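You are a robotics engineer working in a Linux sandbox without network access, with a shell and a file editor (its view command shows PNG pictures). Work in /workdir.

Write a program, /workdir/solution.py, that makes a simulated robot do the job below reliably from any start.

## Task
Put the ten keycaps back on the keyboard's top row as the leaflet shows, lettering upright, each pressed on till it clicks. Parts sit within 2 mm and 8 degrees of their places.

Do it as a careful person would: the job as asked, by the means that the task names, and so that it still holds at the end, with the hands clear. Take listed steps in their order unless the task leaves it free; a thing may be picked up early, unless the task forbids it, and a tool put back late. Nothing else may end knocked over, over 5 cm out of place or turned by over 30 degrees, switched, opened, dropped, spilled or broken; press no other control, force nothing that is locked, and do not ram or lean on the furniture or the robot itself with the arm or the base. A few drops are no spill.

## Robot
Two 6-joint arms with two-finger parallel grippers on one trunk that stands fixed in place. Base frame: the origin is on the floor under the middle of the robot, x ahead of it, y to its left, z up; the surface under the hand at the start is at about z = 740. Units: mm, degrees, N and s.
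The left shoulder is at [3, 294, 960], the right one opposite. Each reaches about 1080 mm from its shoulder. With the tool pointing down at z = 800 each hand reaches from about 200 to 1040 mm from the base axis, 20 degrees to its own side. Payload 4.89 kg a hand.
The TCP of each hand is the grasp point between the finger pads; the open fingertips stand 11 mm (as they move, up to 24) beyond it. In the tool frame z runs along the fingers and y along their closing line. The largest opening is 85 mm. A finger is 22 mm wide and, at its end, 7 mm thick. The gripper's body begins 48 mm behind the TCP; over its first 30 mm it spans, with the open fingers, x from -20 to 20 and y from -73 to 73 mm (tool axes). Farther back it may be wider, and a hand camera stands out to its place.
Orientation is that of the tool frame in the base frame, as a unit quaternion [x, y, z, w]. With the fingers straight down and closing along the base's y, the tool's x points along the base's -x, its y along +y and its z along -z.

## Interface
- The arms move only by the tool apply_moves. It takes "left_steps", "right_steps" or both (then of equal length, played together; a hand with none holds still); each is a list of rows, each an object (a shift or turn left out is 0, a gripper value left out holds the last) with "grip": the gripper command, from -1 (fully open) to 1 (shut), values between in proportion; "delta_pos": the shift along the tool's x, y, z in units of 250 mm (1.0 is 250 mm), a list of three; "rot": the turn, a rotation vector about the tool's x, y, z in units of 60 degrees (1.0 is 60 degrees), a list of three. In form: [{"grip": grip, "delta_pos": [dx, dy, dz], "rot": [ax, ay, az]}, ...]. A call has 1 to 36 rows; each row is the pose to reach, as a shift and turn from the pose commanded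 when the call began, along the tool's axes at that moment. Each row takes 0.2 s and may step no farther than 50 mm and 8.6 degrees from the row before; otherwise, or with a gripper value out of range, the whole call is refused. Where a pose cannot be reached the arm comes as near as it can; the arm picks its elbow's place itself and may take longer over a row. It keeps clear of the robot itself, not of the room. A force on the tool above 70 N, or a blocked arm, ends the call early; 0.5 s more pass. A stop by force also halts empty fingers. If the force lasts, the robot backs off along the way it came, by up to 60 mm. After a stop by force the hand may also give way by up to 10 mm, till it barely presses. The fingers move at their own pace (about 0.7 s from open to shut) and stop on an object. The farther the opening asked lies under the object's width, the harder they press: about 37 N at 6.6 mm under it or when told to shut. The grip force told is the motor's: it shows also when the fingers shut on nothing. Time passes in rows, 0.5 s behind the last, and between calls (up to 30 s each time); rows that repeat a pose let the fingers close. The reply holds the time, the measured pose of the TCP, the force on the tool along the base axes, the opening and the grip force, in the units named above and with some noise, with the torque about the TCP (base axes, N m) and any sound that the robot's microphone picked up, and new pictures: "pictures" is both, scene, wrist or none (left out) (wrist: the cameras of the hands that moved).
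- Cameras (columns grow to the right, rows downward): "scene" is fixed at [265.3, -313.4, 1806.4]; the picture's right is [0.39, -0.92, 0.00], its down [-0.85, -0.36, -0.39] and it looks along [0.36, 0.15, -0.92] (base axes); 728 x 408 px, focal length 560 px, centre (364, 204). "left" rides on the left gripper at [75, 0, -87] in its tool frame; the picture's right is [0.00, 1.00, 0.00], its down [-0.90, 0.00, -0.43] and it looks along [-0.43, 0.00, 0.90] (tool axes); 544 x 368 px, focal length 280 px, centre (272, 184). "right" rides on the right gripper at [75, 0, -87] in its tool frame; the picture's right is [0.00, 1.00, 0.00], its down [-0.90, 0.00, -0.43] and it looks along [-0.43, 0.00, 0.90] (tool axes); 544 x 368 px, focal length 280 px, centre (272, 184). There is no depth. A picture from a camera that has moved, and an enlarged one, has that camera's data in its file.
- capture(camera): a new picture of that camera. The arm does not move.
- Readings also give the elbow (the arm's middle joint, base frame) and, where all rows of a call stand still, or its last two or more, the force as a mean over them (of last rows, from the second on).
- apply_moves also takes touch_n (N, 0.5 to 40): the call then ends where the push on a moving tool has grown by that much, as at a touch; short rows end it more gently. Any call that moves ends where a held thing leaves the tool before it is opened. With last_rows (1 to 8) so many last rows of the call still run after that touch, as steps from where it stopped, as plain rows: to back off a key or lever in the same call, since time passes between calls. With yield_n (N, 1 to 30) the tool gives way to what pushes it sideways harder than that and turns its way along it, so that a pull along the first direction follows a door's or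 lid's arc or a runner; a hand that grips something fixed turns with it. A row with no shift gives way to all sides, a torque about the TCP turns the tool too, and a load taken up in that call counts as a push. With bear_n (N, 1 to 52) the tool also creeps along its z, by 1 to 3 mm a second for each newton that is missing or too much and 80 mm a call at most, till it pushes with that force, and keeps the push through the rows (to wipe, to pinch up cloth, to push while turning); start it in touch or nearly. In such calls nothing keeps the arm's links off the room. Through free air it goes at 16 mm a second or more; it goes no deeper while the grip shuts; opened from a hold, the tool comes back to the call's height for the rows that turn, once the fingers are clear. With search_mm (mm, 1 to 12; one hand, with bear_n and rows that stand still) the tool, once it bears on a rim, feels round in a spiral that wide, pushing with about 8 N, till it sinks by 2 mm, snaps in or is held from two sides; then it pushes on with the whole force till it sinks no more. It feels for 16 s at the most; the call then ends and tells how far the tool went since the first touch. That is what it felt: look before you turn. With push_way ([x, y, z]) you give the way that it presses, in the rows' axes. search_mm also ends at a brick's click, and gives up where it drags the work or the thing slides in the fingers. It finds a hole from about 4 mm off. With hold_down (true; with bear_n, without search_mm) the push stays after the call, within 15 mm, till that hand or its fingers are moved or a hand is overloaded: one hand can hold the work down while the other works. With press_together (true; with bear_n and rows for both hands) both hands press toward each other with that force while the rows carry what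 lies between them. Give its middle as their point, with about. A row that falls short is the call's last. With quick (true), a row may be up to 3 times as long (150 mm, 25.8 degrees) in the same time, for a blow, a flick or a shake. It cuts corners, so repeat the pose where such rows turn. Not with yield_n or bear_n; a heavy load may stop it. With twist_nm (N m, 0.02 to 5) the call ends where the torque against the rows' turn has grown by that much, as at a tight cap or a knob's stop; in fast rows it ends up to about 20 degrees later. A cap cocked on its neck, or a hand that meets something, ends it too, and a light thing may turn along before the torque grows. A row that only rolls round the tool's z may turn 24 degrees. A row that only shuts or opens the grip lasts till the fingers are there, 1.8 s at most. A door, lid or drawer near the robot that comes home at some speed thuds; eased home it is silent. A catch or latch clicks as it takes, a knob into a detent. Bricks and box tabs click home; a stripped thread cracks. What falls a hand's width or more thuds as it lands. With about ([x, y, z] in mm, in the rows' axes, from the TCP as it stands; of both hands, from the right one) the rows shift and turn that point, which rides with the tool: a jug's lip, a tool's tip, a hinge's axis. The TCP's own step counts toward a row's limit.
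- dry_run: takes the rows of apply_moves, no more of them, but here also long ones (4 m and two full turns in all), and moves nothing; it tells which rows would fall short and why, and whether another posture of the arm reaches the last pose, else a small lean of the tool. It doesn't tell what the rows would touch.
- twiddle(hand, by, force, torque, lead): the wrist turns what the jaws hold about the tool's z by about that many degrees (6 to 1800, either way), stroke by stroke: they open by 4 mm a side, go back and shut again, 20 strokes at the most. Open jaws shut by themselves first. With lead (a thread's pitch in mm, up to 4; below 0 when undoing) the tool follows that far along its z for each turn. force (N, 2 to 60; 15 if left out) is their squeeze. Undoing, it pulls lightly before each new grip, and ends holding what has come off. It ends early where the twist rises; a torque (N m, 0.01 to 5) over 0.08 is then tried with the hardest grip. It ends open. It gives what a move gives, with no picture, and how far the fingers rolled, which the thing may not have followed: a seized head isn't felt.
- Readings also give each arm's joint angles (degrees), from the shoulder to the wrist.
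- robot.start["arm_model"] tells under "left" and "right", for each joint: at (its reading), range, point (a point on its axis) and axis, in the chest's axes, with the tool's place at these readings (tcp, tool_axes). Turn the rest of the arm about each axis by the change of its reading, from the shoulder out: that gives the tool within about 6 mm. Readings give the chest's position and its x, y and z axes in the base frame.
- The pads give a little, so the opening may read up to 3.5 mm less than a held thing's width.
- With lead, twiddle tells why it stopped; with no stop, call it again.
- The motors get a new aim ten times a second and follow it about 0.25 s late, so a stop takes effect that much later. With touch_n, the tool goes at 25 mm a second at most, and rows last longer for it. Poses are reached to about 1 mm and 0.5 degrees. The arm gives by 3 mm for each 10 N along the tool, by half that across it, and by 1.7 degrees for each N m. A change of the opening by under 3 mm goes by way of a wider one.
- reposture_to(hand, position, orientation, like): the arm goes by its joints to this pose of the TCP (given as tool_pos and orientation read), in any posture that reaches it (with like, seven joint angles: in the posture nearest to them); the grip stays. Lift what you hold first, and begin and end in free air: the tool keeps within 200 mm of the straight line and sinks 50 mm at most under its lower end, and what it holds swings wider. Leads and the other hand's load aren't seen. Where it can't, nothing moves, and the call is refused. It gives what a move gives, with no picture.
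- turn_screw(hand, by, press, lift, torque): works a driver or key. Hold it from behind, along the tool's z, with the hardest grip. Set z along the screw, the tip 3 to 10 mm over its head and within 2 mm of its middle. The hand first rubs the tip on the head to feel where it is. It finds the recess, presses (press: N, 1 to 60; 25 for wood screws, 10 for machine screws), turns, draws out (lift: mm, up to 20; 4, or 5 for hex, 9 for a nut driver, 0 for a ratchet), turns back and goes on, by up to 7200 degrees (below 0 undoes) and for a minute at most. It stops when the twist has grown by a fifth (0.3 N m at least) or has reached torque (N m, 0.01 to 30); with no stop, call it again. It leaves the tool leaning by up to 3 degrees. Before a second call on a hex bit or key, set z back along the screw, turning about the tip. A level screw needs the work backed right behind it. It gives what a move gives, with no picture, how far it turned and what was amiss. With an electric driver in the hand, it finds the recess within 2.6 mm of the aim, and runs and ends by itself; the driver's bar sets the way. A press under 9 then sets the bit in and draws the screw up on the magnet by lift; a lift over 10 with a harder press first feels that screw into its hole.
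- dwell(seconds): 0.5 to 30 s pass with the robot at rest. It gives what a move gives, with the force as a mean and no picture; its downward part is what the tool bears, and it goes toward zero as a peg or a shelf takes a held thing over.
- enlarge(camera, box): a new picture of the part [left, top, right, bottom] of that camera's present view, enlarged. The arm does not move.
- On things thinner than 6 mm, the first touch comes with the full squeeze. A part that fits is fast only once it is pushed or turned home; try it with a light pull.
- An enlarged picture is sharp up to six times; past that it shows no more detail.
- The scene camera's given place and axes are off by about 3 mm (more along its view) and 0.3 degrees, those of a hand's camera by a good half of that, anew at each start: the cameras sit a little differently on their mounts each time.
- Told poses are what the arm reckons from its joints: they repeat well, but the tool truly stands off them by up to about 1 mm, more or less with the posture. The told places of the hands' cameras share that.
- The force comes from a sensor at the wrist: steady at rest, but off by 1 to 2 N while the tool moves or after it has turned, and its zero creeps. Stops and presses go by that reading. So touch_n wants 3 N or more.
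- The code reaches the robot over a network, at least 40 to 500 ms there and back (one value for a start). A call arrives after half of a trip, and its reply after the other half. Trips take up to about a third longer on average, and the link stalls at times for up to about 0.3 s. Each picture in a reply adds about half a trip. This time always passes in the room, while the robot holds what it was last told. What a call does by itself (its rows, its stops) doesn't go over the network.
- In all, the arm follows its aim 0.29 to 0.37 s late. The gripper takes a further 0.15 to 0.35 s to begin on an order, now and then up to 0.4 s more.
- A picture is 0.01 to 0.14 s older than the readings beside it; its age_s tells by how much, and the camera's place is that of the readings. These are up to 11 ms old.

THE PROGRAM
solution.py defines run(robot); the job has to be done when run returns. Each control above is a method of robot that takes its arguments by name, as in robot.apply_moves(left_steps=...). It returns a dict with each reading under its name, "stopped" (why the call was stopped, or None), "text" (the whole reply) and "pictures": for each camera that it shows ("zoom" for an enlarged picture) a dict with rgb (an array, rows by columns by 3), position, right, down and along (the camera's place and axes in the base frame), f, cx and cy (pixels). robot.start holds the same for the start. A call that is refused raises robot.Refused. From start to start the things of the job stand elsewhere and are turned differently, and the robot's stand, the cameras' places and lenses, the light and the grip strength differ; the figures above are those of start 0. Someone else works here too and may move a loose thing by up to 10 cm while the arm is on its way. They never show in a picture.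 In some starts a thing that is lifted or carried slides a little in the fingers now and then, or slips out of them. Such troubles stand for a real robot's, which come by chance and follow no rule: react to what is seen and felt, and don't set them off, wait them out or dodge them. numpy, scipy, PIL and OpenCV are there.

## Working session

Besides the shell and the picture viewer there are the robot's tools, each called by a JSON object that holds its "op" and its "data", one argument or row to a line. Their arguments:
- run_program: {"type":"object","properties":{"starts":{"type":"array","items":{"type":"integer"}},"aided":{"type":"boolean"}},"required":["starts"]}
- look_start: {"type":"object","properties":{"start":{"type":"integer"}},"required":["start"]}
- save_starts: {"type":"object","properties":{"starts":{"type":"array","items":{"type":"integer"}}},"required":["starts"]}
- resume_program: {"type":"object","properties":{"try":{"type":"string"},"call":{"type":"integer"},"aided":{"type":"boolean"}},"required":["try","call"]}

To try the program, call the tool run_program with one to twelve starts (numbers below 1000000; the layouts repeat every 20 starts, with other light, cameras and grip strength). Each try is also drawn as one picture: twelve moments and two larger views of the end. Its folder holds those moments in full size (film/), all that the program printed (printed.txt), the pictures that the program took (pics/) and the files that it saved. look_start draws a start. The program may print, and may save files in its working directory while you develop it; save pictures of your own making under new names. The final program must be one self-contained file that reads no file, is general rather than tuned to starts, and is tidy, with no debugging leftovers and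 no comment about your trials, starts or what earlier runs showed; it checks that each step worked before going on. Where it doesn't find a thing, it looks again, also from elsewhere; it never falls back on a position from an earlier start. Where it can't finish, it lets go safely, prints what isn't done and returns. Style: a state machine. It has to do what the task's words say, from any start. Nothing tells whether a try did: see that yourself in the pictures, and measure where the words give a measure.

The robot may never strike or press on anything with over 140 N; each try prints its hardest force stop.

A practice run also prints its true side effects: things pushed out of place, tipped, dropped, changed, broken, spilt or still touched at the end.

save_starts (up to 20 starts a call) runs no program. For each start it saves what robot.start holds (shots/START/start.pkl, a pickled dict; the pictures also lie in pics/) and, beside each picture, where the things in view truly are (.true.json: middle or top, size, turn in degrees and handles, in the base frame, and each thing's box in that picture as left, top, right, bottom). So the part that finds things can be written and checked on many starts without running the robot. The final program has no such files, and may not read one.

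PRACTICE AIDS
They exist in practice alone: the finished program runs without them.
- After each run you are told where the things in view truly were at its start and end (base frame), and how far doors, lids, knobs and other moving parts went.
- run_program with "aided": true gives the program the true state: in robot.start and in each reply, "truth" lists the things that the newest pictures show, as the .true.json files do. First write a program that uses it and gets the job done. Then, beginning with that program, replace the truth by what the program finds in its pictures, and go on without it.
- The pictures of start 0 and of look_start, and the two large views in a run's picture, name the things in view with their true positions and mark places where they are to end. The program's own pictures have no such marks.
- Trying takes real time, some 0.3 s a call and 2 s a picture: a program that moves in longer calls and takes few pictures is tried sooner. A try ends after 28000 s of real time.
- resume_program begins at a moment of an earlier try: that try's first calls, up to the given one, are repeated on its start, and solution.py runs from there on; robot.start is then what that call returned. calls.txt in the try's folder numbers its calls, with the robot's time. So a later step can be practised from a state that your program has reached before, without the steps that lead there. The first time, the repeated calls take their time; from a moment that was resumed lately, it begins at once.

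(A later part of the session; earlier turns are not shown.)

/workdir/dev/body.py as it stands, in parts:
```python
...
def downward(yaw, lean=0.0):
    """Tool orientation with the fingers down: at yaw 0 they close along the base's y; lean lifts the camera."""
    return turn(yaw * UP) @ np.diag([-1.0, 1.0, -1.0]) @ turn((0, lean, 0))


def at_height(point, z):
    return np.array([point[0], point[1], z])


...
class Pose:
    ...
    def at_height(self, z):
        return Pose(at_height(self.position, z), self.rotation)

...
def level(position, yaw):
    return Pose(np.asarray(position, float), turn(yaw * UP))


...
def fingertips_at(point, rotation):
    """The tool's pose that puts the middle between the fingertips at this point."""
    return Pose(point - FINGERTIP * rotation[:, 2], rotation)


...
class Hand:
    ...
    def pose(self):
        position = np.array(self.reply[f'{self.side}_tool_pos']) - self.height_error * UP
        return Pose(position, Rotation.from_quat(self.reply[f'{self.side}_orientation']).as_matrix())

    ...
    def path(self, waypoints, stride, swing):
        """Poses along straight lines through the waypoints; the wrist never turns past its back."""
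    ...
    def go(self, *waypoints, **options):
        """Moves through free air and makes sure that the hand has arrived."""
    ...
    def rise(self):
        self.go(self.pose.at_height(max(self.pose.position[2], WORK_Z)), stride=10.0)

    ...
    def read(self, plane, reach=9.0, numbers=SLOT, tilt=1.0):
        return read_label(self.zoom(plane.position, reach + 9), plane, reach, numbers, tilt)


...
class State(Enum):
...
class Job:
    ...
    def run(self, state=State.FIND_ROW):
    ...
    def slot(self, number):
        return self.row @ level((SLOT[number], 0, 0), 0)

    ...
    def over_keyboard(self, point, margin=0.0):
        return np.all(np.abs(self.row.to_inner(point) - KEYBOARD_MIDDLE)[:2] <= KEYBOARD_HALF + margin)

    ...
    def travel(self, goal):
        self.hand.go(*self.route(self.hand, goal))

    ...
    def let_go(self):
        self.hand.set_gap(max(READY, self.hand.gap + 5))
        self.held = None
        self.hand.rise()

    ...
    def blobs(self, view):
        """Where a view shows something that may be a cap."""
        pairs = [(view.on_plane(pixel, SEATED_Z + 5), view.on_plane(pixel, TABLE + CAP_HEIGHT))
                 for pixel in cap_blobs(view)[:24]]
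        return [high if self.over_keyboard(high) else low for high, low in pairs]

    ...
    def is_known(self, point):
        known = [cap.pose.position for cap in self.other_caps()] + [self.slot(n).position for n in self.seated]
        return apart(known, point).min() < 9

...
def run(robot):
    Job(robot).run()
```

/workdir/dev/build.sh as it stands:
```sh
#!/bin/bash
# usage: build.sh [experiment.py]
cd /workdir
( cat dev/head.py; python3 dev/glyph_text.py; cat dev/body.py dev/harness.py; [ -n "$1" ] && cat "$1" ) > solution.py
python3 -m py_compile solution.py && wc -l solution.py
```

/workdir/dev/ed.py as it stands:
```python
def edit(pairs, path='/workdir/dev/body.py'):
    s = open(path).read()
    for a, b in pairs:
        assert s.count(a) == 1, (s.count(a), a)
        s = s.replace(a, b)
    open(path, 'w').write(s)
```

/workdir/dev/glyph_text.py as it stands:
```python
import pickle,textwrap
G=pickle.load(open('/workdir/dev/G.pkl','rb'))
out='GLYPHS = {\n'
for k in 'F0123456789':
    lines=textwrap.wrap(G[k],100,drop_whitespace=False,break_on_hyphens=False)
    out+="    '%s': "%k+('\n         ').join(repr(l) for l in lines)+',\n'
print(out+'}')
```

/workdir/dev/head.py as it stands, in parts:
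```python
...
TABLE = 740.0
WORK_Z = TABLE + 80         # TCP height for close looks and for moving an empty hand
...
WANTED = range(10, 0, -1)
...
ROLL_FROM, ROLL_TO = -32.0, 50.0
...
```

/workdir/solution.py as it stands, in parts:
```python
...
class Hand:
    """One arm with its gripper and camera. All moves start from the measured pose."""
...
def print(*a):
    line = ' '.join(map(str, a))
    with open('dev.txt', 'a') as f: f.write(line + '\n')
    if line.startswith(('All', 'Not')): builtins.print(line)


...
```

```bash
cd /workdir && cp dev/body.py dev/body_v4.py && cat dev/ed.py && cat > dev/e_final.py <<'EOF'
import sys; sys.path.insert(0,'/workdir/dev')
from ed import edit
edit([
("    def run(self, state=State.FIND_ROW):\n        while state", "    def run(self):\n        state = State.FIND_ROW\n        while state"),
("False if there is no good one.", "False if it reaches none."),
("""            for point in self.blobs(views[-1]):
                if set(WANTED) - self.seated - set(self.loose) and not (self.is_known(point) or self.over_keyboard(point)):
""", """            for point in self.blobs(views[-1]):
                unread = set(WANTED) - self.seated - set(self.loose)
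                if unread and not (self.is_known(point) or self.over_keyboard(point)):
"""),
("""            self.travel(Pose(at_height(self.plan.pose.position, max(place[2] + 70, WORK_Z)), downward(self.plan.pose.yaw)))
""", """            above = at_height(self.plan.pose.position, max(place[2] + 70, WORK_Z))
            self.travel(Pose(above, downward(self.plan.pose.yaw)))
"""),
("""        self.loose[self.number] = replace(self.held, pose=level(at_height(pose.position, TABLE + self.held.size[2]), pose.yaw))
        self.let_go()
        return State.CHOOSE
""", """        self.lay_down(pose.position, pose.yaw)
        return State.CHOOSE
"""),
("""        hand.go(*(fingertips_at(place, downward(yaw, lean)) for lean in np.linspace(ROLL_FROM, ROLL_TO, 13)), stride=10.0)
""", """        leans = np.linspace(ROLL_FROM, ROLL_TO, 13)
        hand.go(*(fingertips_at(place, downward(yaw, lean)) for lean in leans), stride=10.0)
"""),
("""        self.loose[self.number] = replace(self.held, pose=level(at_height(hand.tip, TABLE + self.held.size[2]), 0))
        self.let_go()
""", """        self.lay_down(hand.tip, 0)
"""),
("""        self.held = None
        self.hand.rise()

""", """        self.held = None
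        self.hand.rise()

    def lay_down(self, place, yaw):
        \"\"\"Lets go of the held cap on the table, and notes where it lies.\"\"\"
        self.loose[self.number] = replace(self.held, pose=level(at_height(place, TABLE + self.held.size[2]), yaw))
        self.let_go()

"""),
("""                found.update({n: self.hand.read(self.slot(n), 9.0, [n], tilt=3.0) for n in range(first, first + 4) if n in self.seated})
""", """                for number in self.seated.intersection(range(first, first + 4)):
                    found[number] = self.hand.read(self.slot(number), 9.0, [number], tilt=3.0)
"""),
])
EOF
python3 dev/e_final.py
cat > dev/final.py <<'EOF'
import subprocess
text = open('/workdir/dev/head.py').read() + subprocess.check_output(['python3', '/workdir/dev/glyph_text.py'], text=True) + open('/workdir/dev/body.py').read()
lines = [l for l in text.splitlines() if "print('DEV" not in l and not l.rstrip().endswith('# DEV')]
open('/workdir/solution.py', 'w').write('\n'.join(lines) + '\n')
EOF
python3 dev/final.py && python3 -m py_compile solution.py && wc solution.py && grep -n "DEV\|dev_" solution.py; awk 'length>120 {print FILENAME": "FNR": "length}' solution.py; python3 -m pyflakes solution.py 2>&1 | head; python3 -m pycodestyle --max-line-length=120 solution.py 2>&1 | head; sed -n 45,100p solution.py
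```

```text
def edit(pairs, path='/workdir/dev/body.py'):
    s = open(path).read()
    for a, b in pairs:
        assert s.count(a) == 1, (s.count(a), a)
        s = s.replace(a, b)
    open(path, 'w').write(s)
 1198  6487 57376 solution.py
python3.13: No module named pyflakes
python3.13: No module named pycodestyle
ROLL_FROM, ROLL_TO = -32.0, 50.0
FINGER_ROW = 215            # the fingers cover a hand camera's picture below this row
GOOD_MATCH = 0.96           # of a label
FAINT_OUTLINE, CLEAR_OUTLINE = 0.5, 0.65
ATTEMPTS = 30               # for each cap, before the others get their turn

# Outlines of the lettering in steps of 0.05 mm; a slash begins another ring.
GLYPHS = {
    'F': '0,126 0,0 25,0 25,43 27,47 90,47 90,62 88,66 25,66 25,102 26,106 30,107 92,107 92,126',
    '0': '48,129 27,123 15,108 9,87 8,54 12,29 21,11 36,1 55,-1 73,4 85,16 93,38 95,72 91,100 82,117 '
         '69,126/53,110 62,107 69,96 71,55 68,34 64,24 59,19 51,18 41,21 35,30 32,45 32,75 36,101 42,108',
    '1': '44,126 15,108 12,104 13,88 39,104 43,103 43,20 40,17 12,17 11,0 96,0 96,17 70,17 67,20 67,126',
    '2': '46,128 27,123 13,111 8,92 31,91 39,106 53,110 66,104 69,88 60,73 30,47 15,31 7,17 7,0 94,0 95,16 '
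         '93,19 41,19 36,21 43,32 76,58 88,73 94,91 90,109 81,120 66,126',
    '3': '48,128 33,125 20,119 12,109 6,96 9,94 29,92 35,104 45,109 56,108 64,104 68,94 66,83 57,75 37,73 '
         '37,59 38,56 56,55 67,49 71,39 69,26 60,18 47,17 35,22 28,35 7,34 4,31 9,17 19,7 34,0 55,-2 77,4 '
         '87,12 93,21 95,36 92,49 84,58 68,65 86,76 91,86 92,98 88,110 79,120 66,126',
    '4': '56,126 4,46 2,30 6,27 59,27 61,24 61,0 82,0 84,2 84,26 100,27 101,42 98,44 87,44 84,47 84,125/61,100'
         ' 61,46 57,44 24,44 24,48 57,98',
    '5': '19,126 14,124 10,56 31,55 45,64 57,64 68,57 72,45 69,26 57,18 39,19 28,32 8,30 7,27 12,15 25,3 47,-2'
         ' 66,0 83,8 92,21 96,36 96,48 93,61 85,72 74,79 62,83 48,82 36,76 33,79 36,109 87,109 89,114 88,126',
    '6': '50,128 30,122 16,108 8,85 6,55 10,30 19,12 35,1 55,-2 73,2 86,11 94,27 95,45 92,58 87,68 73,79 53,81'
         ' 42,77 33,70 29,71 34,96 45,108 60,108 70,96 91,99 86,112 77,121 68,126/62,62 67,55 71,46 69,28 '
         '63,20 55,17 42,20 36,27 32,37 33,54 40,61 48,64',
    '7': '8,126 8,111 9,107 67,107 70,106 36,48 28,22 26,0 51,1 54,24 61,50 93,109 93,126',
    '8': '46,128 25,123 12,109 9,95 10,84 16,75 29,66 11,53 7,42 6,29 11,16 21,6 34,0 55,-1 68,1 81,5 89,13 '
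         '95,23 96,38 94,48 87,58 73,65 90,79 93,97 90,110 81,120 68,126/58,57 64,53 70,47 71,30 67,22 61,16 '
         '43,16 32,25 31,44 36,53 44,57/59,110 67,102 68,84 60,75 44,74 35,82 34,100 38,107 44,110',
    '9': '34,126 20,119 11,108 6,90 9,67 14,57 23,49 34,44 46,44 59,47 68,55 71,54 67,30 56,18 40,18 29,31 '
         '9,27 13,15 21,6 31,1 43,-1 62,0 78,9 89,26 94,49 94,82 88,106 74,122 54,128/54,109 63,103 67,94 '
         '69,84 68,74 64,67 51,60 44,62 35,67 30,83 34,101 42,108',
}


# ---------------------------------------------------------------- geometry

def turn(vector):
    return Rotation.from_rotvec(vector, degrees=True).as_matrix()


def wrap(angle):
    return (angle + 180) % 360 - 180


def downward(yaw, lean=0.0):
    """Tool orientation with the fingers down: at yaw 0 they close along the base's y; lean lifts the camera."""
    return turn(yaw * UP) @ np.diag([-1.0, 1.0, -1.0]) @ turn((0, lean, 0))


def at_height(point, z):
    return np.array([point[0], point[1], z])


def apart(first, second):
    """The distance between points as seen from above."""
    return np.linalg.norm((np.asarray(first) - second)[..., :2], axis=-1)
```

```bash
cd /workdir && python3 - <<'EOF'
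import ast, re, collections
src=open('solution.py').read()
tree=ast.parse(src)
names=collections.Counter(re.findall(r'[A-Za-z_][A-Za-z_0-9]*',src))
defs=set()
for n in ast.walk(tree):
    if isinstance(n,(ast.FunctionDef,ast.ClassDef)): defs.add(n.name)
    if isinstance(n,ast.Name) and isinstance(n.ctx,ast.Store): defs.add(n.id)
    if isinstance(n,ast.Attribute) and isinstance(n.ctx,ast.Store): defs.add(n.attr)
    if isinstance(n,(ast.Import,ast.ImportFrom)):
        for a in n.names: defs.add(a.asname or a.name)
print([d for d in defs if names[d]<2])
# unused locals
for f in ast.walk(tree):
    if isinstance(f,ast.FunctionDef):
        st={n.id for n in ast.walk(f) if isinstance(n,ast.Name) and isinstance(n.ctx,ast.Store)}|{a.arg for a in f.args.args}
        ld={n.id for n in ast.walk(f) if isinstance(n,ast.Name) and isinstance(n.ctx,ast.Load)}
        u=st-ld-{'_','self','cls'}
        if u: print(f.name,u)
EOF
grep -n "open(\|pickle\|imwrite\|truth" solution.py
```

```text
['feel_table', 'choose', 'approach', 'recover', 'verify', 'finish', 'seat', 'inspect', 'survey', 'set_down', '__matmul__', 'carry']
```

{"op": "run_program", "data": {
  "starts": [200,201,202,203,204,205,206,207,208,209]
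}}

```text
start 200: the program ran to its end; ended at 638 s after 413 calls; force stops 0; side effects: none; picture: runs/029_start200/film.png
truly, at the start (base frame, mm): function one keycap middle [559.0, -124.0, 745.0], turned -163.0 degrees; function two keycap middle [487.0, -397.0, 745.0], turned 40.0 degrees; function three keycap middle [797.0, -360.0, 745.0], turned 147.0 degrees; function four keycap middle [800.0, -11.0, 745.0], turned -79.0 degrees; function five keycap middle [785.0, -319.0, 745.0], turned -109.0 degrees; function six keycap middle [872.0, 211.0, 745.0], turned 179.0 degrees; function seven keycap middle [709.0, 96.0, 745.0], turned -162.0 degrees; function eight keycap middle [657.0, -546.0, 745.0], turned -176.0 degrees; function nine keycap middle [858.0, -461.0, 745.0], turned 29.0 degrees; function ten keycap middle [821.0, 123.0, 745.0], turned 125.0 degrees; black keycap tray middle [635.0, 199.0, 744.0], turned -91.0 degrees; metal keyboard middle [680.0, -115.0, 755.0], turned -90.0 degrees; grey keycap tray middle [665.0, -387.0, 744.0], turned -90.0 degrees
truly, at the end (base frame, mm): function one keycap middle [731.0, -19.0, 765.0], turned -90.0 degrees; function two keycap middle [731.0, -38.0, 765.0], turned -89.0 degrees; function three keycap middle [731.0, -57.0, 765.0], turned -89.0 degrees; function four keycap middle [731.0, -76.0, 765.0], turned -89.0 degrees; function five keycap middle [731.0, -105.0, 765.0], turned -89.0 degrees; function six keycap middle [731.0, -124.0, 765.0], turned -89.0 degrees; function seven keycap middle [732.0, -143.0, 765.0], turned -89.0 degrees; function eight keycap middle [732.0, -162.0, 765.0], turned -89.0 degrees; function nine keycap middle [732.0, -190.0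, 765.0], turned -89.0 degrees; function ten keycap middle [732.0, -209.0, 765.0], turned -89.0 degrees; grey keycap tray middle [665.0, -387.0, 744.0], turned -90.0 degrees; black keycap tray middle [635.0, 199.0, 744.0], turned -91.0 degrees; metal keyboard middle [678.0, -115.0, 755.0], turned -90.0 degrees
F10 is seated.
F9 is seated.
F8 is seated.
F7 is seated.
F6 is seated.
F5 is seated.
F4 is seated.
F3 is seated.
F2 is seated.
F1 is seated.
All ten keycaps are seated.

start 201: the program ran to its end; ended at 596 s after 359 calls; force stops 0; side effects: none; picture: runs/029_start201/film.png
truly, at the start (base frame, mm): function one keycap middle [398.0, 45.0, 745.0], turned 32.0 degrees; function two keycap middle [469.0, 6.0, 745.0], turned -45.0 degrees; function three keycap middle [367.0, 3.0, 745.0], turned -3.0 degrees; function four keycap middle [697.0, -25.0, 745.0], turned 74.0 degrees; function five keycap middle [681.0, -254.0, 745.0], turned -34.0 degrees; function six keycap middle [509.0, 414.0, 749.0], turned -116.0 degrees; function seven keycap middle [477.0, 156.0, 745.0], turned 7.0 degrees; function eight keycap middle [601.0, -209.0, 749.0], turned -115.0 degrees; function nine keycap middle [698.0, 78.0, 745.0], turned 152.0 degrees; function ten keycap middle [742.0, 272.0, 745.0], turned -80.0 degrees; grey keycap tray middle [542.0, -237.0, 744.0], turned -99.0 degrees; black keycap tray middle [574.0, 356.0, 744.0], turned -86.0 degrees; metal keyboard middle [580.0, 35.0, 755.0], turned -90.0 degrees; latte mug middle [890.0, -375.0, 807.0], turned -60.0 degrees; leaflet middle [859.0, 19.0, 873.0], turned -87.0 degrees
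truly, at the end (base frame, mm): function one keycap middle [633.0, 131.0, 765.0], turned -90.0 degrees; function two keycap middle [633.0, 111.0, 765.0], turned -90.0 degrees; function three keycap middle [633.0, 92.0, 765.0], turned -91.0 degrees; function four keycap middle [633.0, 73.0, 765.0], turned -90.0 degrees; function five keycap middle [633.0, 45.0, 765.0], turned -90.0 degrees; function six keycap middle [633.0, 26.0, 765.0], turned -90.0 degrees; function seven keycap middle [633.0, 7.0, 765.0], turned -90.0 degrees; function eight keycap middle [633.0, -12.0, 765.0], turned -90.0 degrees; function nine keycap middle [633.0, -41.0, 765.0], turned -90.0 degrees; function ten keycap middle [633.0, -60.0, 765.0], turned -89.0 degrees; grey keycap tray middle [542.0, -237.0, 744.0], turned -99.0 degrees; black keycap tray middle [574.0, 356.0, 744.0], turned -86.0 degrees
F10 is seated.
F9 is seated.
F8 is seated.
F7 is seated.
F6 is seated.
F5 is seated.
F4 is seated.
F3 is seated.
F2 is seated.
F1 is seated.
All ten keycaps are seated.

start 202: the program ran to its end; ended at 626 s after 376 calls; force stops 0; side effects: none; picture: runs/029_start202/film.png
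truly, at the start (base frame, mm): function one keycap middle [482.0, -35.0, 745.0], turned 171.0 degrees; function two keycap middle [779.0, -436.0, 745.0], turned 84.0 degrees; function three keycap middle [538.0, -379.0, 749.0], turned 55.0 degrees; function four keycap middle [738.0, -203.0, 745.0], turned 99.0 degrees; function five keycap middle [836.0, -356.0, 745.0], turned 67.0 degrees; function six keycap middle [409.0, -40.0, 745.0], turned -177.0 degrees; function seven keycap middle [737.0, -40.0, 745.0], turned -62.0 degrees; function eight keycap middle [730.0, -328.0, 745.0], turned -53.0 degrees; function nine keycap middle [746.0, -103.0, 745.0], turned 34.0 degrees; function ten keycap middle [849.0, 192.0, 745.0], turned 157.0 degrees; black keycap tray middle [615.0, 157.0, 744.0], turned -90.0 degrees; metal keyboard middle [630.0, -115.0, 755.0], turned -90.0 degrees; grey keycap tray middle [584.0, -393.0, 744.0], turned -99.0 degrees; leaflet middle [886.0, -95.0, 873.0], turned -91.0 degrees
truly, at the end (base frame, mm): function one keycap middle [682.0, -20.0, 765.0], turned -90.0 degrees; function two keycap middle [682.0, -39.0, 765.0], turned -90.0 degrees; function three keycap middle [682.0, -58.0, 765.0], turned -90.0 degrees; function four keycap middle [682.0, -77.0, 765.0], turned -90.0 degrees; function five keycap middle [682.0, -105.0, 765.0], turned -90.0 degrees; function six keycap middle [682.0, -124.0, 765.0], turned -90.0 degrees; function seven keycap middle [682.0, -143.0, 765.0], turned -90.0 degrees; function eight keycap middle [682.0, -162.0, 765.0], turned -90.0 degrees; function nine keycap middle [682.0, -191.0, 765.0], turned -90.0 degrees; function ten keycap middle [682.0, -210.0, 765.0], turned -90.0 degrees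; grey keycap tray middle [584.0, -393.0, 744.0], turned -99.0 degrees; metal keyboard middle [629.0, -115.0, 755.0], turned -90.0 degrees; black keycap tray middle [615.0, 157.0, 744.0], turned -90.0 degrees
F10 is seated.
F9 is seated.
F8 is seated.
SET_DOWN was interrupted: stopped in row 16 (left hand): the held thing left the tool; the commanded pose is now the measured one
F7 has slipped out of the fingers.
F7 is seated.
F6 is seated.
F5 is seated.
F4 is seated.
F3 is seated.
F2 is seated.
F1 is seated.
All ten keycaps are seated.

start 203: the program ran to its end; ended at 769 s after 446 calls; force stops 0; side effects: none; picture: runs/029_start203/film.png
truly, at the start (base frame, mm): function one keycap middle [524.0, 297.0, 749.0], turned 109.0 degrees; function two keycap middle [516.0, 102.0, 745.0], turned 78.0 degrees; function three keycap middle [758.0, -328.0, 745.0], turned 178.0 degrees; function four keycap middle [483.0, -317.0, 745.0], turned -37.0 degrees; function five keycap middle [781.0, -275.0, 745.0], turned 18.0 degrees; function six keycap middle [688.0, 118.0, 745.0], turned 87.0 degrees; function seven keycap middle [452.0, 204.0, 749.0], turned 27.0 degrees; function eight keycap middle [523.0, -140.0, 745.0], turned -64.0 degrees; function nine keycap middle [419.0, -114.0, 745.0], turned -165.0 degrees; function ten keycap middle [504.0, -18.0, 745.0], turned 120.0 degrees; grey keycap tray middle [615.0, -337.0, 744.0], turned -90.0 degrees; black keycap tray middle [533.0, 239.0, 744.0], turned -109.0 degrees; metal keyboard middle [630.0, -65.0, 755.0], turned -90.0 degrees
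truly, at the end (base frame, mm): function one keycap middle [681.0, 30.0, 765.0], turned -90.0 degrees; function two keycap middle [681.0, 11.0, 765.0], turned -90.0 degrees; function three keycap middle [681.0, -8.0, 765.0], turned -90.0 degrees; function four keycap middle [682.0, -27.0, 765.0], turned -89.0 degrees; function five keycap middle [682.0, -55.0, 765.0], turned -90.0 degrees; function six keycap middle [682.0, -74.0, 765.0], turned -90.0 degrees; function seven keycap middle [682.0, -93.0, 765.0], turned -90.0 degrees; function eight keycap middle [682.0, -113.0, 765.0], turned -90.0 degrees; function nine keycap middle [682.0, -141.0, 765.0], turned -90.0 degrees; function ten keycap middle [682.0, -160.0, 765.0], turned -90.0 degrees; black keycap tray middle [533.0, 239.0, 744.0], turned -109.0 degrees; grey keycap tray middle [615.0, -337.0, 744.0], turned -90.0 degrees; metal keyboard middle [629.0, -65.0, 755.0], turned -90.0 degrees
F10 is seated.
F9 is seated.
F8 is seated.
SET_DOWN was interrupted: stopped in row 8 (left hand): the held thing left the tool; the commanded pose is now the measured one
F7 has slipped out of the fingers.
F7 is seated.
F6 is seated.
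F5 is seated.
F4 is seated.
F3 is seated.
F2 is seated.
F1 is seated.
All ten keycaps are seated.

start 204: the program ran to its end; ended at 541 s after 338 calls; force stops 0; side effects: none; picture: runs/029_start204/film.png
truly, at the start (base frame, mm): function one keycap middle [457.0, 54.0, 745.0], turned 79.0 degrees; function two keycap middle [735.0, -133.0, 745.0], turned 22.0 degrees; function three keycap middle [487.0, -114.0, 745.0], turned 44.0 degrees; function four keycap middle [504.0, -70.0, 745.0], turned 124.0 degrees; function five keycap middle [761.0, 71.0, 745.0], turned -155.0 degrees; function six keycap middle [663.0, 259.0, 749.0], turned -81.0 degrees; function seven keycap middle [480.0, 142.0, 745.0], turned 52.0 degrees; function eight keycap middle [357.0, -100.0, 745.0], turned 3.0 degrees; function nine keycap middle [683.0, -329.0, 749.0], turned 108.0 degrees; function ten keycap middle [829.0, 264.0, 745.0], turned 101.0 degrees; black keycap tray middle [598.0, 283.0, 744.0], turned -71.0 degrees; metal keyboard middle [630.0, -15.0, 755.0], turned -90.0 degrees; grey keycap tray middle [633.0, -325.0, 744.0], turned -86.0 degrees; leaflet middle [906.0, -49.0, 873.0], turned -90.0 degrees; latte mug middle [940.0, -425.0, 807.0], turned -60.0 degrees
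truly, at the end (base frame, mm): function one keycap middle [683.0, 80.0, 765.0], turned -90.0 degrees; function two keycap middle [683.0, 61.0, 765.0], turned -90.0 degrees; function three keycap middle [683.0, 42.0, 765.0], turned -90.0 degrees; function four keycap middle [683.0, 23.0, 765.0], turned -90.0 degrees; function five keycap middle [682.0, -6.0, 765.0], turned -90.0 degrees; function six keycap middle [682.0, -25.0, 765.0], turned -90.0 degrees; function seven keycap middle [682.0, -44.0, 765.0], turned -90.0 degrees; function eight keycap middle [682.0, -63.0, 765.0], turned -90.0 degrees; function nine keycap middle [682.0, -91.0, 765.0], turned -90.0 degrees; function ten keycap middle [682.0, -110.0, 765.0], turned -90.0 degrees; black keycap tray middle [598.0, 283.0, 744.0], turned -71.0 degrees; grey keycap tray middle [633.0, -325.0, 744.0], turned -86.0 degrees
F10 is seated.
F9 is seated.
F8 is seated.
F7 is seated.
F6 is seated.
F5 is seated.
F4 is seated.
F3 is seated.
F2 is seated.
F1 is seated.
All ten keycaps are seated.

start 205: the program ran to its end; ended at 617 s after 354 calls; force stops 0; side effects: none; picture: runs/029_start205/film.png
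truly, at the start (base frame, mm): function one keycap middle [436.0, 167.0, 745.0], turned -70.0 degrees; function two keycap middle [495.0, -472.0, 745.0], turned -9.0 degrees; function three keycap middle [786.0, -105.0, 745.0], turned -107.0 degrees; function four keycap middle [743.0, -352.0, 745.0], turned 85.0 degrees; function five keycap middle [572.0, -507.0, 745.0], turned -169.0 degrees; function six keycap middle [660.0, 204.0, 749.0], turned -14.0 degrees; function seven keycap middle [624.0, 232.0, 749.0], turned -121.0 degrees; function eight keycap middle [385.0, -189.0, 745.0], turned -2.0 degrees; function nine keycap middle [633.0, -454.0, 745.0], turned 10.0 degrees; function ten keycap middle [728.0, 190.0, 749.0], turned 88.0 degrees; grey keycap tray middle [615.0, -337.0, 744.0], turned -90.0 degrees; black keycap tray middle [666.0, 241.0, 744.0], turned -73.0 degrees; metal keyboard middle [630.0, -65.0, 755.0], turned -90.0 degrees
truly, at the end (base frame, mm): function one keycap middle [681.0, 30.0, 765.0], turned -90.0 degrees; function two keycap middle [681.0, 11.0, 765.0], turned -89.0 degrees; function three keycap middle [681.0, -8.0, 765.0], turned -90.0 degrees; function four keycap middle [681.0, -27.0, 765.0], turned -89.0 degrees; function five keycap middle [681.0, -56.0, 765.0], turned -89.0 degrees; function six keycap middle [681.0, -75.0, 765.0], turned -90.0 degrees; function seven keycap middle [681.0, -94.0, 765.0], turned -90.0 degrees; function eight keycap middle [681.0, -113.0, 765.0], turned -89.0 degrees; function nine keycap middle [681.0, -141.0, 765.0], turned -89.0 degrees; function ten keycap middle [682.0, -160.0, 765.0], turned -90.0 degrees; grey keycap tray middle [615.0, -337.0, 744.0], turned -90.0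 degrees; black keycap tray middle [666.0, 241.0, 744.0], turned -73.0 degrees; metal keyboard middle [628.0, -65.0, 755.0], turned -90.0 degrees
F10 is seated.
F9 is seated.
F8 is seated.
F7 is seated.
F6 is seated.
F5 is seated.
F4 is seated.
F3 is seated.
F2 is seated.
F1 is seated.
All ten keycaps are seated.

start 206: the program ran to its end; ended at 584 s after 335 calls; force stops 0; side effects: none; picture: runs/029_start206/film.png
truly, at the start (base frame, mm): function one keycap middle [452.0, 63.0, 745.0], turned -27.0 degrees; function two keycap middle [742.0, -149.0, 745.0], turned -38.0 degrees; function three keycap middle [746.0, -298.0, 745.0], turned 127.0 degrees; function four keycap middle [518.0, -59.0, 745.0], turned -174.0 degrees; function five keycap middle [411.0, -147.0, 745.0], turned 145.0 degrees; function six keycap middle [550.0, 437.0, 745.0], turned 79.0 degrees; function seven keycap middle [673.0, 460.0, 745.0], turned -129.0 degrees; function eight keycap middle [739.0, -193.0, 745.0], turned 27.0 degrees; function nine keycap middle [698.0, -145.0, 745.0], turned -21.0 degrees; function ten keycap middle [764.0, 190.0, 745.0], turned -174.0 degrees; black keycap tray middle [615.0, 307.0, 744.0], turned -90.0 degrees; grey keycap tray middle [601.0, -238.0, 744.0], turned -89.0 degrees; metal keyboard middle [630.0, 35.0, 755.0], turned -90.0 degrees
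truly, at the end (base frame, mm): function one keycap middle [682.0, 130.0, 765.0], turned -90.0 degrees; function two keycap middle [682.0, 111.0, 765.0], turned -90.0 degrees; function three keycap middle [682.0, 92.0, 765.0], turned -90.0 degrees; function four keycap middle [682.0, 73.0, 765.0], turned -90.0 degrees; function five keycap middle [682.0, 45.0, 765.0], turned -90.0 degrees; function six keycap middle [682.0, 26.0, 765.0], turned -90.0 degrees; function seven keycap middle [682.0, 6.0, 765.0], turned -90.0 degrees; function eight keycap middle [682.0, -13.0, 765.0], turned -90.0 degrees; function nine keycap middle [682.0, -41.0, 765.0], turned -90.0 degrees; function ten keycap middle [683.0, -60.0, 765.0], turned -90.0 degrees; grey keycap tray middle [601.0, -238.0, 744.0], turned -89.0 degrees; black keycap tray middle [615.0, 307.0, 744.0], turned -90.0 degrees
F10 is seated.
F9 is seated.
F8 is seated.
F7 is seated.
F6 is seated.
F5 is seated.
F4 is seated.
F3 is seated.
F2 is seated.
F1 is seated.
All ten keycaps are seated.

start 207: the program ran to its end; ended at 710 s after 357 calls; force stops 0; side effects: none; picture: runs/029_start207/film.png
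truly, at the start (base frame, mm): function one keycap middle [711.0, 282.0, 749.0], turned -116.0 degrees; function two keycap middle [734.0, -45.0, 745.0], turned 82.0 degrees; function three keycap middle [807.0, -413.0, 745.0], turned -67.0 degrees; function four keycap middle [413.0, -179.0, 745.0], turned 3.0 degrees; function five keycap middle [546.0, -405.0, 749.0], turned -50.0 degrees; function six keycap middle [746.0, 222.0, 749.0], turned -6.0 degrees; function seven keycap middle [790.0, 108.0, 745.0], turned 122.0 degrees; function eight keycap middle [519.0, -171.0, 745.0], turned 12.0 degrees; function nine keycap middle [436.0, 22.0, 745.0], turned 38.0 degrees; function ten keycap middle [498.0, -112.0, 745.0], turned 62.0 degrees; grey keycap tray middle [522.0, -357.0, 744.0], turned -78.0 degrees; metal keyboard middle [630.0, -65.0, 755.0], turned -90.0 degrees; black keycap tray middle [695.0, 236.0, 744.0], turned -99.0 degrees; leaflet middle [894.0, -164.0, 873.0], turned -88.0 degrees
truly, at the end (base frame, mm): function one keycap middle [681.0, 31.0, 765.0], turned -90.0 degrees; function two keycap middle [681.0, 12.0, 765.0], turned -90.0 degrees; function three keycap middle [681.0, -8.0, 765.0], turned -90.0 degrees; function four keycap middle [681.0, -27.0, 765.0], turned -90.0 degrees; function five keycap middle [681.0, -55.0, 765.0], turned -90.0 degrees; function six keycap middle [681.0, -74.0, 765.0], turned -90.0 degrees; function seven keycap middle [681.0, -93.0, 765.0], turned -90.0 degrees; function eight keycap middle [682.0, -112.0, 765.0], turned -90.0 degrees; function nine keycap middle [682.0, -141.0, 765.0], turned -90.0 degrees; function ten keycap middle [682.0, -160.0, 765.0], turned -90.0 degrees; grey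 keycap tray middle [522.0, -357.0, 744.0], turned -78.0 degrees; black keycap tray middle [695.0, 236.0, 744.0], turned -99.0 degrees; metal keyboard middle [628.0, -65.0, 755.0], turned -90.0 degrees
F10 is seated.
F9 is seated.
F8 is seated.
F7 is seated.
F6 is seated.
F5 is seated.
F4 is seated.
SET_DOWN was interrupted: stopped in row 5 (right hand): the held thing left the tool; the commanded pose is now the measured one
F3 has slipped out of the fingers.
F3 is seated.
F2 is seated.
F1 is seated.
All ten keycaps are seated.

start 208: the program ran to its end; ended at 619 s after 359 calls; force stops 0; side effects: none; picture: runs/029_start208/film.png
truly, at the start (base frame, mm): function one keycap middle [862.0, 171.0, 745.0], turned -107.0 degrees; function two keycap middle [875.0, -257.0, 745.0], turned 65.0 degrees; function three keycap middle [835.0, -50.0, 745.0], turned 35.0 degrees; function four keycap middle [702.0, -284.0, 749.0], turned 144.0 degrees; function five keycap middle [742.0, -369.0, 745.0], turned 134.0 degrees; function six keycap middle [774.0, 392.0, 745.0], turned 102.0 degrees; function seven keycap middle [817.0, 242.0, 745.0], turned 20.0 degrees; function eight keycap middle [859.0, -160.0, 745.0], turned -54.0 degrees; function nine keycap middle [583.0, 76.0, 745.0], turned -75.0 degrees; function ten keycap middle [583.0, 248.0, 749.0], turned -120.0 degrees; black keycap tray middle [635.0, 306.0, 744.0], turned -97.0 degrees; grey keycap tray middle [701.0, -226.0, 744.0], turned -95.0 degrees; metal keyboard middle [730.0, 35.0, 755.0], turned -90.0 degrees
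truly, at the end (base frame, mm): function one keycap middle [782.0, 130.0, 765.0], turned -90.0 degrees; function two keycap middle [782.0, 111.0, 765.0], turned -90.0 degrees; function three keycap middle [782.0, 92.0, 765.0], turned -90.0 degrees; function four keycap middle [782.0, 73.0, 765.0], turned -89.0 degrees; function five keycap middle [782.0, 44.0, 765.0], turned -90.0 degrees; function six keycap middle [782.0, 25.0, 765.0], turned -90.0 degrees; function seven keycap middle [782.0, 6.0, 765.0], turned -90.0 degrees; function eight keycap middle [782.0, -13.0, 765.0], turned -90.0 degrees; function nine keycap middle [782.0, -41.0, 765.0], turned -90.0 degrees; function ten keycap middle [782.0, -60.0, 765.0], turned -90.0 degrees; black keycap tray middle [635.0, 306.0, 744.0], turned -97.0 degrees; grey keycap tray middle [701.0, -226.0, 744.0], turned -95.0 degrees
F10 is seated.
F9 is seated.
F8 is seated.
F7 is seated.
F6 is seated.
F5 is seated.
F4 is seated.
F3 is seated.
F2 is seated.
F1 is seated.
All ten keycaps are seated.

start 209: the program ran to its end; ended at 493 s after 336 calls; force stops 0; side effects: none; picture: runs/029_start209/film.png
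truly, at the start (base frame, mm): function one keycap middle [591.0, 396.0, 745.0], turned 40.0 degrees; function two keycap middle [719.0, -8.0, 745.0], turned 35.0 degrees; function three keycap middle [418.0, -138.0, 745.0], turned 62.0 degrees; function four keycap middle [697.0, -259.0, 745.0], turned 55.0 degrees; function five keycap middle [408.0, -289.0, 745.0], turned 14.0 degrees; function six keycap middle [677.0, 102.0, 745.0], turned -148.0 degrees; function seven keycap middle [577.0, 305.0, 749.0], turned 9.0 degrees; function eight keycap middle [430.0, 42.0, 745.0], turned -41.0 degrees; function nine keycap middle [711.0, -63.0, 745.0], turned 124.0 degrees; function ten keycap middle [400.0, -13.0, 745.0], turned 16.0 degrees; black keycap tray middle [565.0, 257.0, 744.0], turned -90.0 degrees; grey keycap tray middle [565.0, -287.0, 744.0], turned -90.0 degrees; metal keyboard middle [580.0, -15.0, 755.0], turned -90.0 degrees; calculator middle [870.0, 405.0, 750.0], turned -78.0 degrees; leaflet middle [861.0, -56.0, 873.0], turned -92.0 degrees
truly, at the end (base frame, mm): function one keycap middle [632.0, 80.0, 765.0], turned -89.0 degrees; function two keycap middle [632.0, 61.0, 765.0], turned -90.0 degrees; function three keycap middle [632.0, 42.0, 765.0], turned -90.0 degrees; function four keycap middle [632.0, 23.0, 765.0], turned -89.0 degrees; function five keycap middle [632.0, -6.0, 765.0], turned -90.0 degrees; function six keycap middle [632.0, -25.0, 765.0], turned -90.0 degrees; function seven keycap middle [632.0, -44.0, 765.0], turned -90.0 degrees; function eight keycap middle [632.0, -63.0, 765.0], turned -90.0 degrees; function nine keycap middle [632.0, -91.0, 765.0], turned -90.0 degrees; function ten keycap middle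 [632.0, -110.0, 765.0], turned -90.0 degrees; grey keycap tray middle [565.0, -287.0, 744.0], turned -90.0 degrees; black keycap tray middle [565.0, 257.0, 744.0], turned -90.0 degrees; metal keyboard middle [579.0, -15.0, 755.0], turned -90.0 degrees
F10 is seated.
F9 is seated.
F8 is seated.
F7 is seated.
F6 is seated.
F5 is seated.
F4 is seated.
F3 is seated.
F2 is seated.
F1 is seated.
All ten keycaps are seated.
```

```bash
cd /workdir && ls runs | tail -50 | tr '\n' ' '; echo; for r in $(ls -d runs/*_start10[0-7]); do echo == $r; grep -h "neighbour\|drift" $r/dev.txt | cut -c1-90; done | head -120
```

```text
019_start3 019_start9 020_start9 021_start1 021_start7 022_start1 022_start4 023_start104 023_start105 023_start106 023_start107 023_start108 023_start110 023_start111 023_start112 024_start100 024_start101 024_start102 024_start103 024_start109 024_start113 024_start114 024_start115 024_start116 024_start117 024_start118 024_start119 025_start10 025_start9 026_start12 026_start15 026_start18 026_start2 026_start6 026_start8 027_start18 028_start12 028_start18 028_start2 028_start8 029_start200 029_start201 029_start202 029_start203 029_start204 029_start205 029_start206 029_start207 029_start208 029_start209 
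== runs/023_start104
DEV   neighbour 11 [ 0.11  0.54  0.64  0.3   0.37 -0.02]
DEV   neighbour 10 [ 0.34  0.96  0.16  0.35 -0.36  0.19]
DEV   neighbour 10 [ 1.63 -0.08 -0.22  0.18  0.28  0.13]
DEV   neighbour 9 [ 0.94 -0.3   0.11 -0.1  -0.54 -0.46]
DEV   neighbour 8 [ 0.96 -0.13  0.18 -0.12 -0.42 -0.09]
DEV   neighbour 6 [ 0.33 -0.15 -0.19 -0.16  0.83 -0.17]
DEV   neighbour 5 [ 0.59  0.6  -0.22 -0.1   0.33  0.03]
DEV   neighbour 5 [ 2.43  0.25 -1.16  0.26 -0.18  0.05]
DEV   neighbour 4 [ 2.56 -0.05 -0.84  0.28  0.02 -0.06]
DEV   neighbour 3 [ 1.11 -0.32  0.   -0.1  -0.47 -0.16]
DEV   drift [-0.   -0.72 -0.06]
== runs/023_start105
DEV   neighbour 11 [-0.11  0.03  0.36  0.06  0.64  0.08]
DEV   neighbour 11 [ 0.72  0.73  0.39  0.15 -0.03  0.16]
DEV   neighbour 10 [ 0.73  0.33  0.29 -0.    0.17 -0.16]
DEV   neighbour 8 [ 0.36 -0.52  0.04  0.21  0.48 -0.43]
DEV   neighbour 8 [ 0.58 -0.57  0.5  -0.11 -0.31 -0.48]
DEV   neighbour 6 [ 0.12  0.21  0.43 -0.18  0.32  0.34]
DEV   neighbour 6 [ 1.43 -0.1   0.03  0.35 -0.17  0.36]
DEV   neighbour 4 [ 0.13  0.05 -0.02 -0.1   0.29 -0.02]
DEV   neighbour 4 [ 2.03 -0.12 -0.63  0.21 -0.11 -0.05]
DEV   neighbour 3 [ 1.03 -0.55 -0.05 -0.04 -0.4  -0.28]
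DEV   drift [-0.3  -0.39  0.14]
== runs/023_start106
DEV   neighbour 11 [-0.09  0.95  1.26  0.15  0.12  0.06]
DEV   neighbour 11 [ 0.97  1.14 -0.2   0.04 -0.23  0.51]
DEV   neighbour 10 [ 0.43  0.95 -0.15 -0.2   0.22  0.58]
DEV   neighbour 8 [ 0.17  0.72  0.86  0.14  0.13 -0.58]
DEV   neighbour 8 [ 0.82  0.46 -0.06 -0.02  0.12 -0.56]
DEV   neighbour 6 [ 0.5   0.09 -0.07 -0.23  0.74  0.61]
DEV   neighbour 5 [ 0.44  0.    0.02  0.18  0.83 -0.09]
DEV   neighbour 4 [ 0.67 -0.27 -0.02 -0.25  0.61 -0.21]
DEV   neighbour 4 [ 1.73 -0.31 -1.09  0.09 -0.15 -0.22]
DEV   neighbour 3 [ 1.04 -0.38 -0.1  -0.05  0.07 -1.07]
DEV   drift [ 0.34 -0.25  0.28]
== runs/023_start107
DEV   neighbour 12 [ 0.95  0.52  1.15 -0.2  -0.04  0.25]
DEV   neighbour 11 [ 0.51  0.18  0.81 -0.07 -0.06 -0.01]
DEV   neighbour 10 [ 1.14  0.27  0.9  -0.49  0.03 -0.5 ]
DEV   neighbour 8 [ 0.51  0.03  0.85  0.11  0.26 -0.3 ]
DEV   neighbour 8 [ 1.6   0.25  0.56 -0.24 -0.28 -0.22]
DEV   neighbour 7 [ 1.78  0.04  0.3  -0.22 -0.32  0.06]
DEV   neighbour 6 [ 1.92  0.25  0.07 -0.19 -0.47 -0.26]
DEV   neighbour 5 [ 1.85  0.08  0.13 -0.34 -0.45 -0.43]
DEV   neighbour 4 [ 2.55 -0.08 -0.16 -0.29 -0.37  0.25]
DEV   neighbour 2 [ 0.42 -0.58  0.08  0.1   0.35 -0.54]
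DEV   drift [-1.08 -1.11  0.75]
== runs/024_start100
DEV   neighbour 12 [ 0.04 -0.41  0.49  0.1   0.09  0.01]
DEV   neighbour 11 [ 0.42 -0.26  0.25  0.08 -0.28 -0.04]
DEV   neighbour 9 [-0.41  0.08  0.46  0.29  0.6  -0.18]
DEV   neighbour 8 [-0.3  -0.23 -0.07  0.18  0.36 -0.22]
DEV   neighbour 7 [-0.45 -0.17 -0.16  0.08  0.48  0.27]
DEV   neighbour 6 [-0.23 -0.2  -0.03 -0.    0.64 -0.06]
DEV   neighbour 6 [ 1.14 -0.46 -0.38  0.23 -0.22 -0.03]
DEV   neighbour 4 [-0.35 -0.36  0.04 -0.15  0.44 -0.13]
DEV   neighbour 4 [ 0.93 -0.77 -0.44  0.09 -0.1  -0.04]
DEV   neighbour 2 [-0.66 -0.45 -0.23  0.06  0.24  0.13]
DEV   drift [-0.3   0.04  0.17]
== runs/024_start101
DEV   neighbour 12 [ 0.08 -0.66  0.83  0.14  0.09  0.02]
DEV   neighbour 10 [-0.27 -0.17  0.38  0.44 -0.45 -0.02]
DEV   neighbour 9 [ 0.11  0.61  0.59 -0.17  0.07 -0.08]
DEV   neighbour 9 [ 0.89 -0.5  -0.19  0.06 -0.45 -0.25]
DEV   neighbour 7 [-0.56 -0.15 -0.22 -0.44  0.44 -0.17]
DEV   neighbour 7 [ 0.58  0.13  0.21  0.12 -0.48 -0.22]
DEV   neighbour 6 [ 0.75  0.41  0.09  0.17 -0.51 -0.28]
DEV   neighbour 5 [ 1.08  0.35 -0.06  0.1  -0.57  0.15]
DEV   neighbour 4 [ 0.76  0.05  0.13  0.14 -0.22 -0.24]
DEV   neighbour 3 [ 1.03 -0.54 -0.33  0.14 -0.4  -0.21]
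DEV   drift [-0.61  0.27  0.44]
== runs/024_start102
DEV   neighbour 11 [-0.21 -0.39  0.99 -0.2   0.47  0.1 ]
DEV   neighbour 11 [ 0.42 -0.1   0.65  0.05 -0.46 -0.37]
DEV   neighbour 10 [ 0.48 -0.16  0.82 -0.13 -0.08  0.4 ]
DEV   neighbour 9 [ 0.13 -0.77  1.18 -0.03 -0.33  0.07]
DEV   neighbour 7 [ 0.2  -0.63  0.37 -0.3   0.48  0.01]
DEV   neighbour 7 [ 1.04 -0.36  0.35  0.05 -0.42 -0.51]
DEV   neighbour 5 [ 0.37  0.07  0.29  0.08  0.66 -0.4 ]
DEV   neighbour 5 [ 1.45 -0.49  0.25  0.02 -0.53 -0.37]
DEV   neighbour 4 [ 1.58 -0.69 -0.33  0.01 -0.46  0.14]
DEV   neighbour 2 [-0.02 -0.77  0.12 -0.18  0.35  0.53]
DEV   drift [-0.72 -0.18  0.42]
== runs/024_start103
DEV   neighbour 11 [ 0.23  0.33  0.76 -0.13  0.08  0.07]
DEV   neighbour 10 [ 0.08  0.18  0.93  0.34 -0.25 -0.11]
DEV   neighbour 10 [ 0.73 -0.13  0.39 -0.17  0.09 -0.04]
DEV   neighbour 9 [ 0.93 -0.22  0.16  0.04 -0.22 -0.56]
DEV   neighbour 8 [ 0.82 -0.09  0.17 -0.01  0.05 -0.2 ]
DEV   neighbour 7 [ 0.76 -0.38 -0.    0.08 -0.24 -0.14]
DEV   neighbour 6 [ 1.28 -0.25 -0.15  0.19 -0.32 -0.43]
DEV   neighbour 4 [-0.14 -0.04  0.16 -0.01  0.63  0.04]
DEV   neighbour 4 [ 1.28 -0.59 -0.3  -0.1   0.08  0.05]
DEV   neighbour 2 [ 0.04 -0.73  0.22 -0.08  0.16  0.03]
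DEV   drift [-0.26 -0.39  0.69]
```

View /workdir/runs/029_start200/film.png

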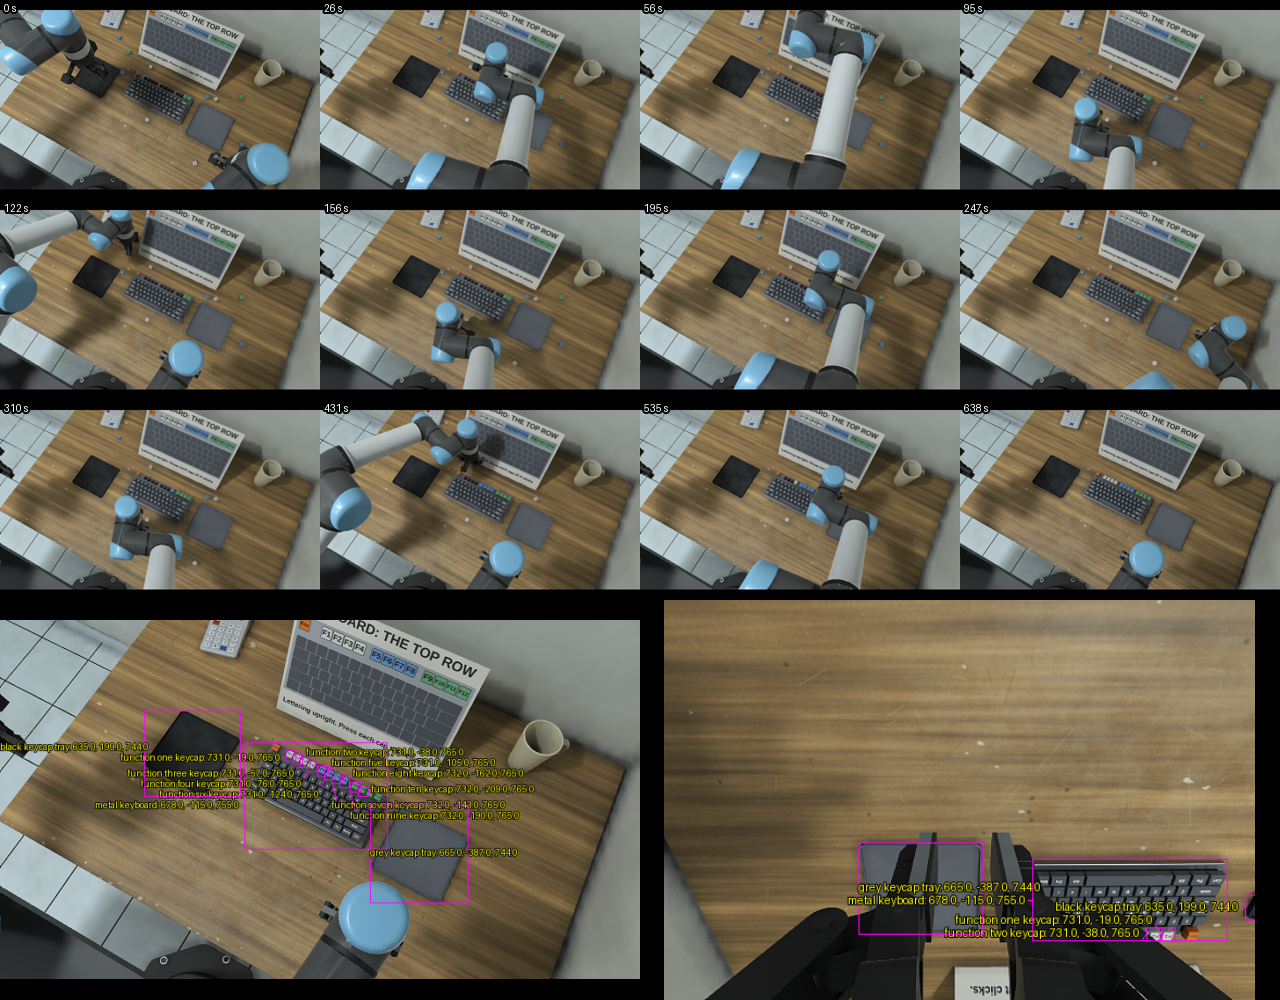

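```bash
cd /workdir && cp solution.py dev/final_v1.py && cat dev/truth.py; f=$(ls shots/0/pics/*scene*.true.json shots/0/*.true.json 2>/dev/null | head -1); echo $f; head -c 1200 $f; echo; cat > dev/x6.py <<'EOF'


_orig_checkpoint = dev_checkpoint
def dev_checkpoint(job, state):
    if state in (State.SEAT, State.VERIFY, State.CHOOSE, State.FINISH):
        r = job.robot._r.capture(camera='scene')
        kb = [t for t in r['truth'] if 'keyboard' in str(t.get('name', t))]
        print('DEV KB', state.name, job.number, job.hand.side, [{k: v for k, v in t.items() if k in ('middle', 'turn', 'turned')} for t in kb] or kb)
    print('DEV', state.name, job.number, job.hand.side, 't', job.robot.last.get('time_s'), 'call', job.robot.calls)

_send = Hand.send
def send(self, steps, **options):
    ok = _send(self, steps, **options)
    if self.pose.position[2] < 800:
        print('DEV     F', self.pose.position.round(1), self.reply[f'{self.side}_wrist_force'], self.gap)
    return ok
Hand.send = send
EOF
```

```text
import json,numpy as np
N='one two three four five six seven eight nine ten'.split()
def truth(s):
    t={}
    for c in ['scene','left','right']:
        for x in json.load(open(f'/workdir/shots/{s%20}/pics/000_{c}.true.json'))['things']: t[x['name']]=x
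    return t
def caps(t): return {i+1:t[f'function {n} keycap'] for i,n in enumerate(N)}
shots/0/pics/000_scene.true.json
{"time_s": 0.0, "things": [{"name": "function one keycap", "centre": [559.0, -124.0, 745.0], "size": [18.0, 18.0, 10.0], "yaw": -163.0, "tilt": 0, "foot_top_z": [740.0, 750.0], "box": [330, 248, 340, 258]}, {"name": "function two keycap", "centre": [487.0, -397.0, 745.0], "size": [18.0, 18.0, 10.0], "yaw": 40.0, "tilt": 0, "foot_top_z": [740.0, 750.0], "box": [447, 336, 459, 348]}, {"name": "function three keycap", "centre": [797.0, -360.0, 745.0], "size": [18.0, 18.0, 10.0], "yaw": 147.0, "tilt": 0, "foot_top_z": [740.0, 750.0], "box": [480, 189, 492, 200]}, {"name": "function four keycap", "centre": [800.0, -11.0, 745.0], "size": [18.0, 18.0, 10.0], "yaw": -79.0, "tilt": 0, "foot_top_z": [740.0, 750.0], "box": [328, 130, 338, 141]}, {"name": "function five keycap", "centre": [785.0, -319.0, 745.0], "size": [18.0, 18.0, 10.0], "yaw": -109.0, "tilt": 0, "foot_top_z": [740.0, 750.0], "box": [460, 186, 472, 198]}, {"name": "function six keycap", "centre": [872.0, 211.0, 745.0], "size": [18.0, 18.0, 10.0], "yaw": 179.0, "tilt": 0, "foot_top_z": [740.0, 750.0], "box": [251, 72, 262, 82]}, {"name": "function seven keycap", "centre": [709.0, 95.0, 745.0], "size": [18.0, 18.0, 10.0], "yaw
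```

```bash
cd /workdir && sed -i "s/('middle', 'turn', 'turned')/('centre', 'yaw')/" dev/x6.py && dev/build.sh dev/x6.py
```

```text
1301 solution.py
```

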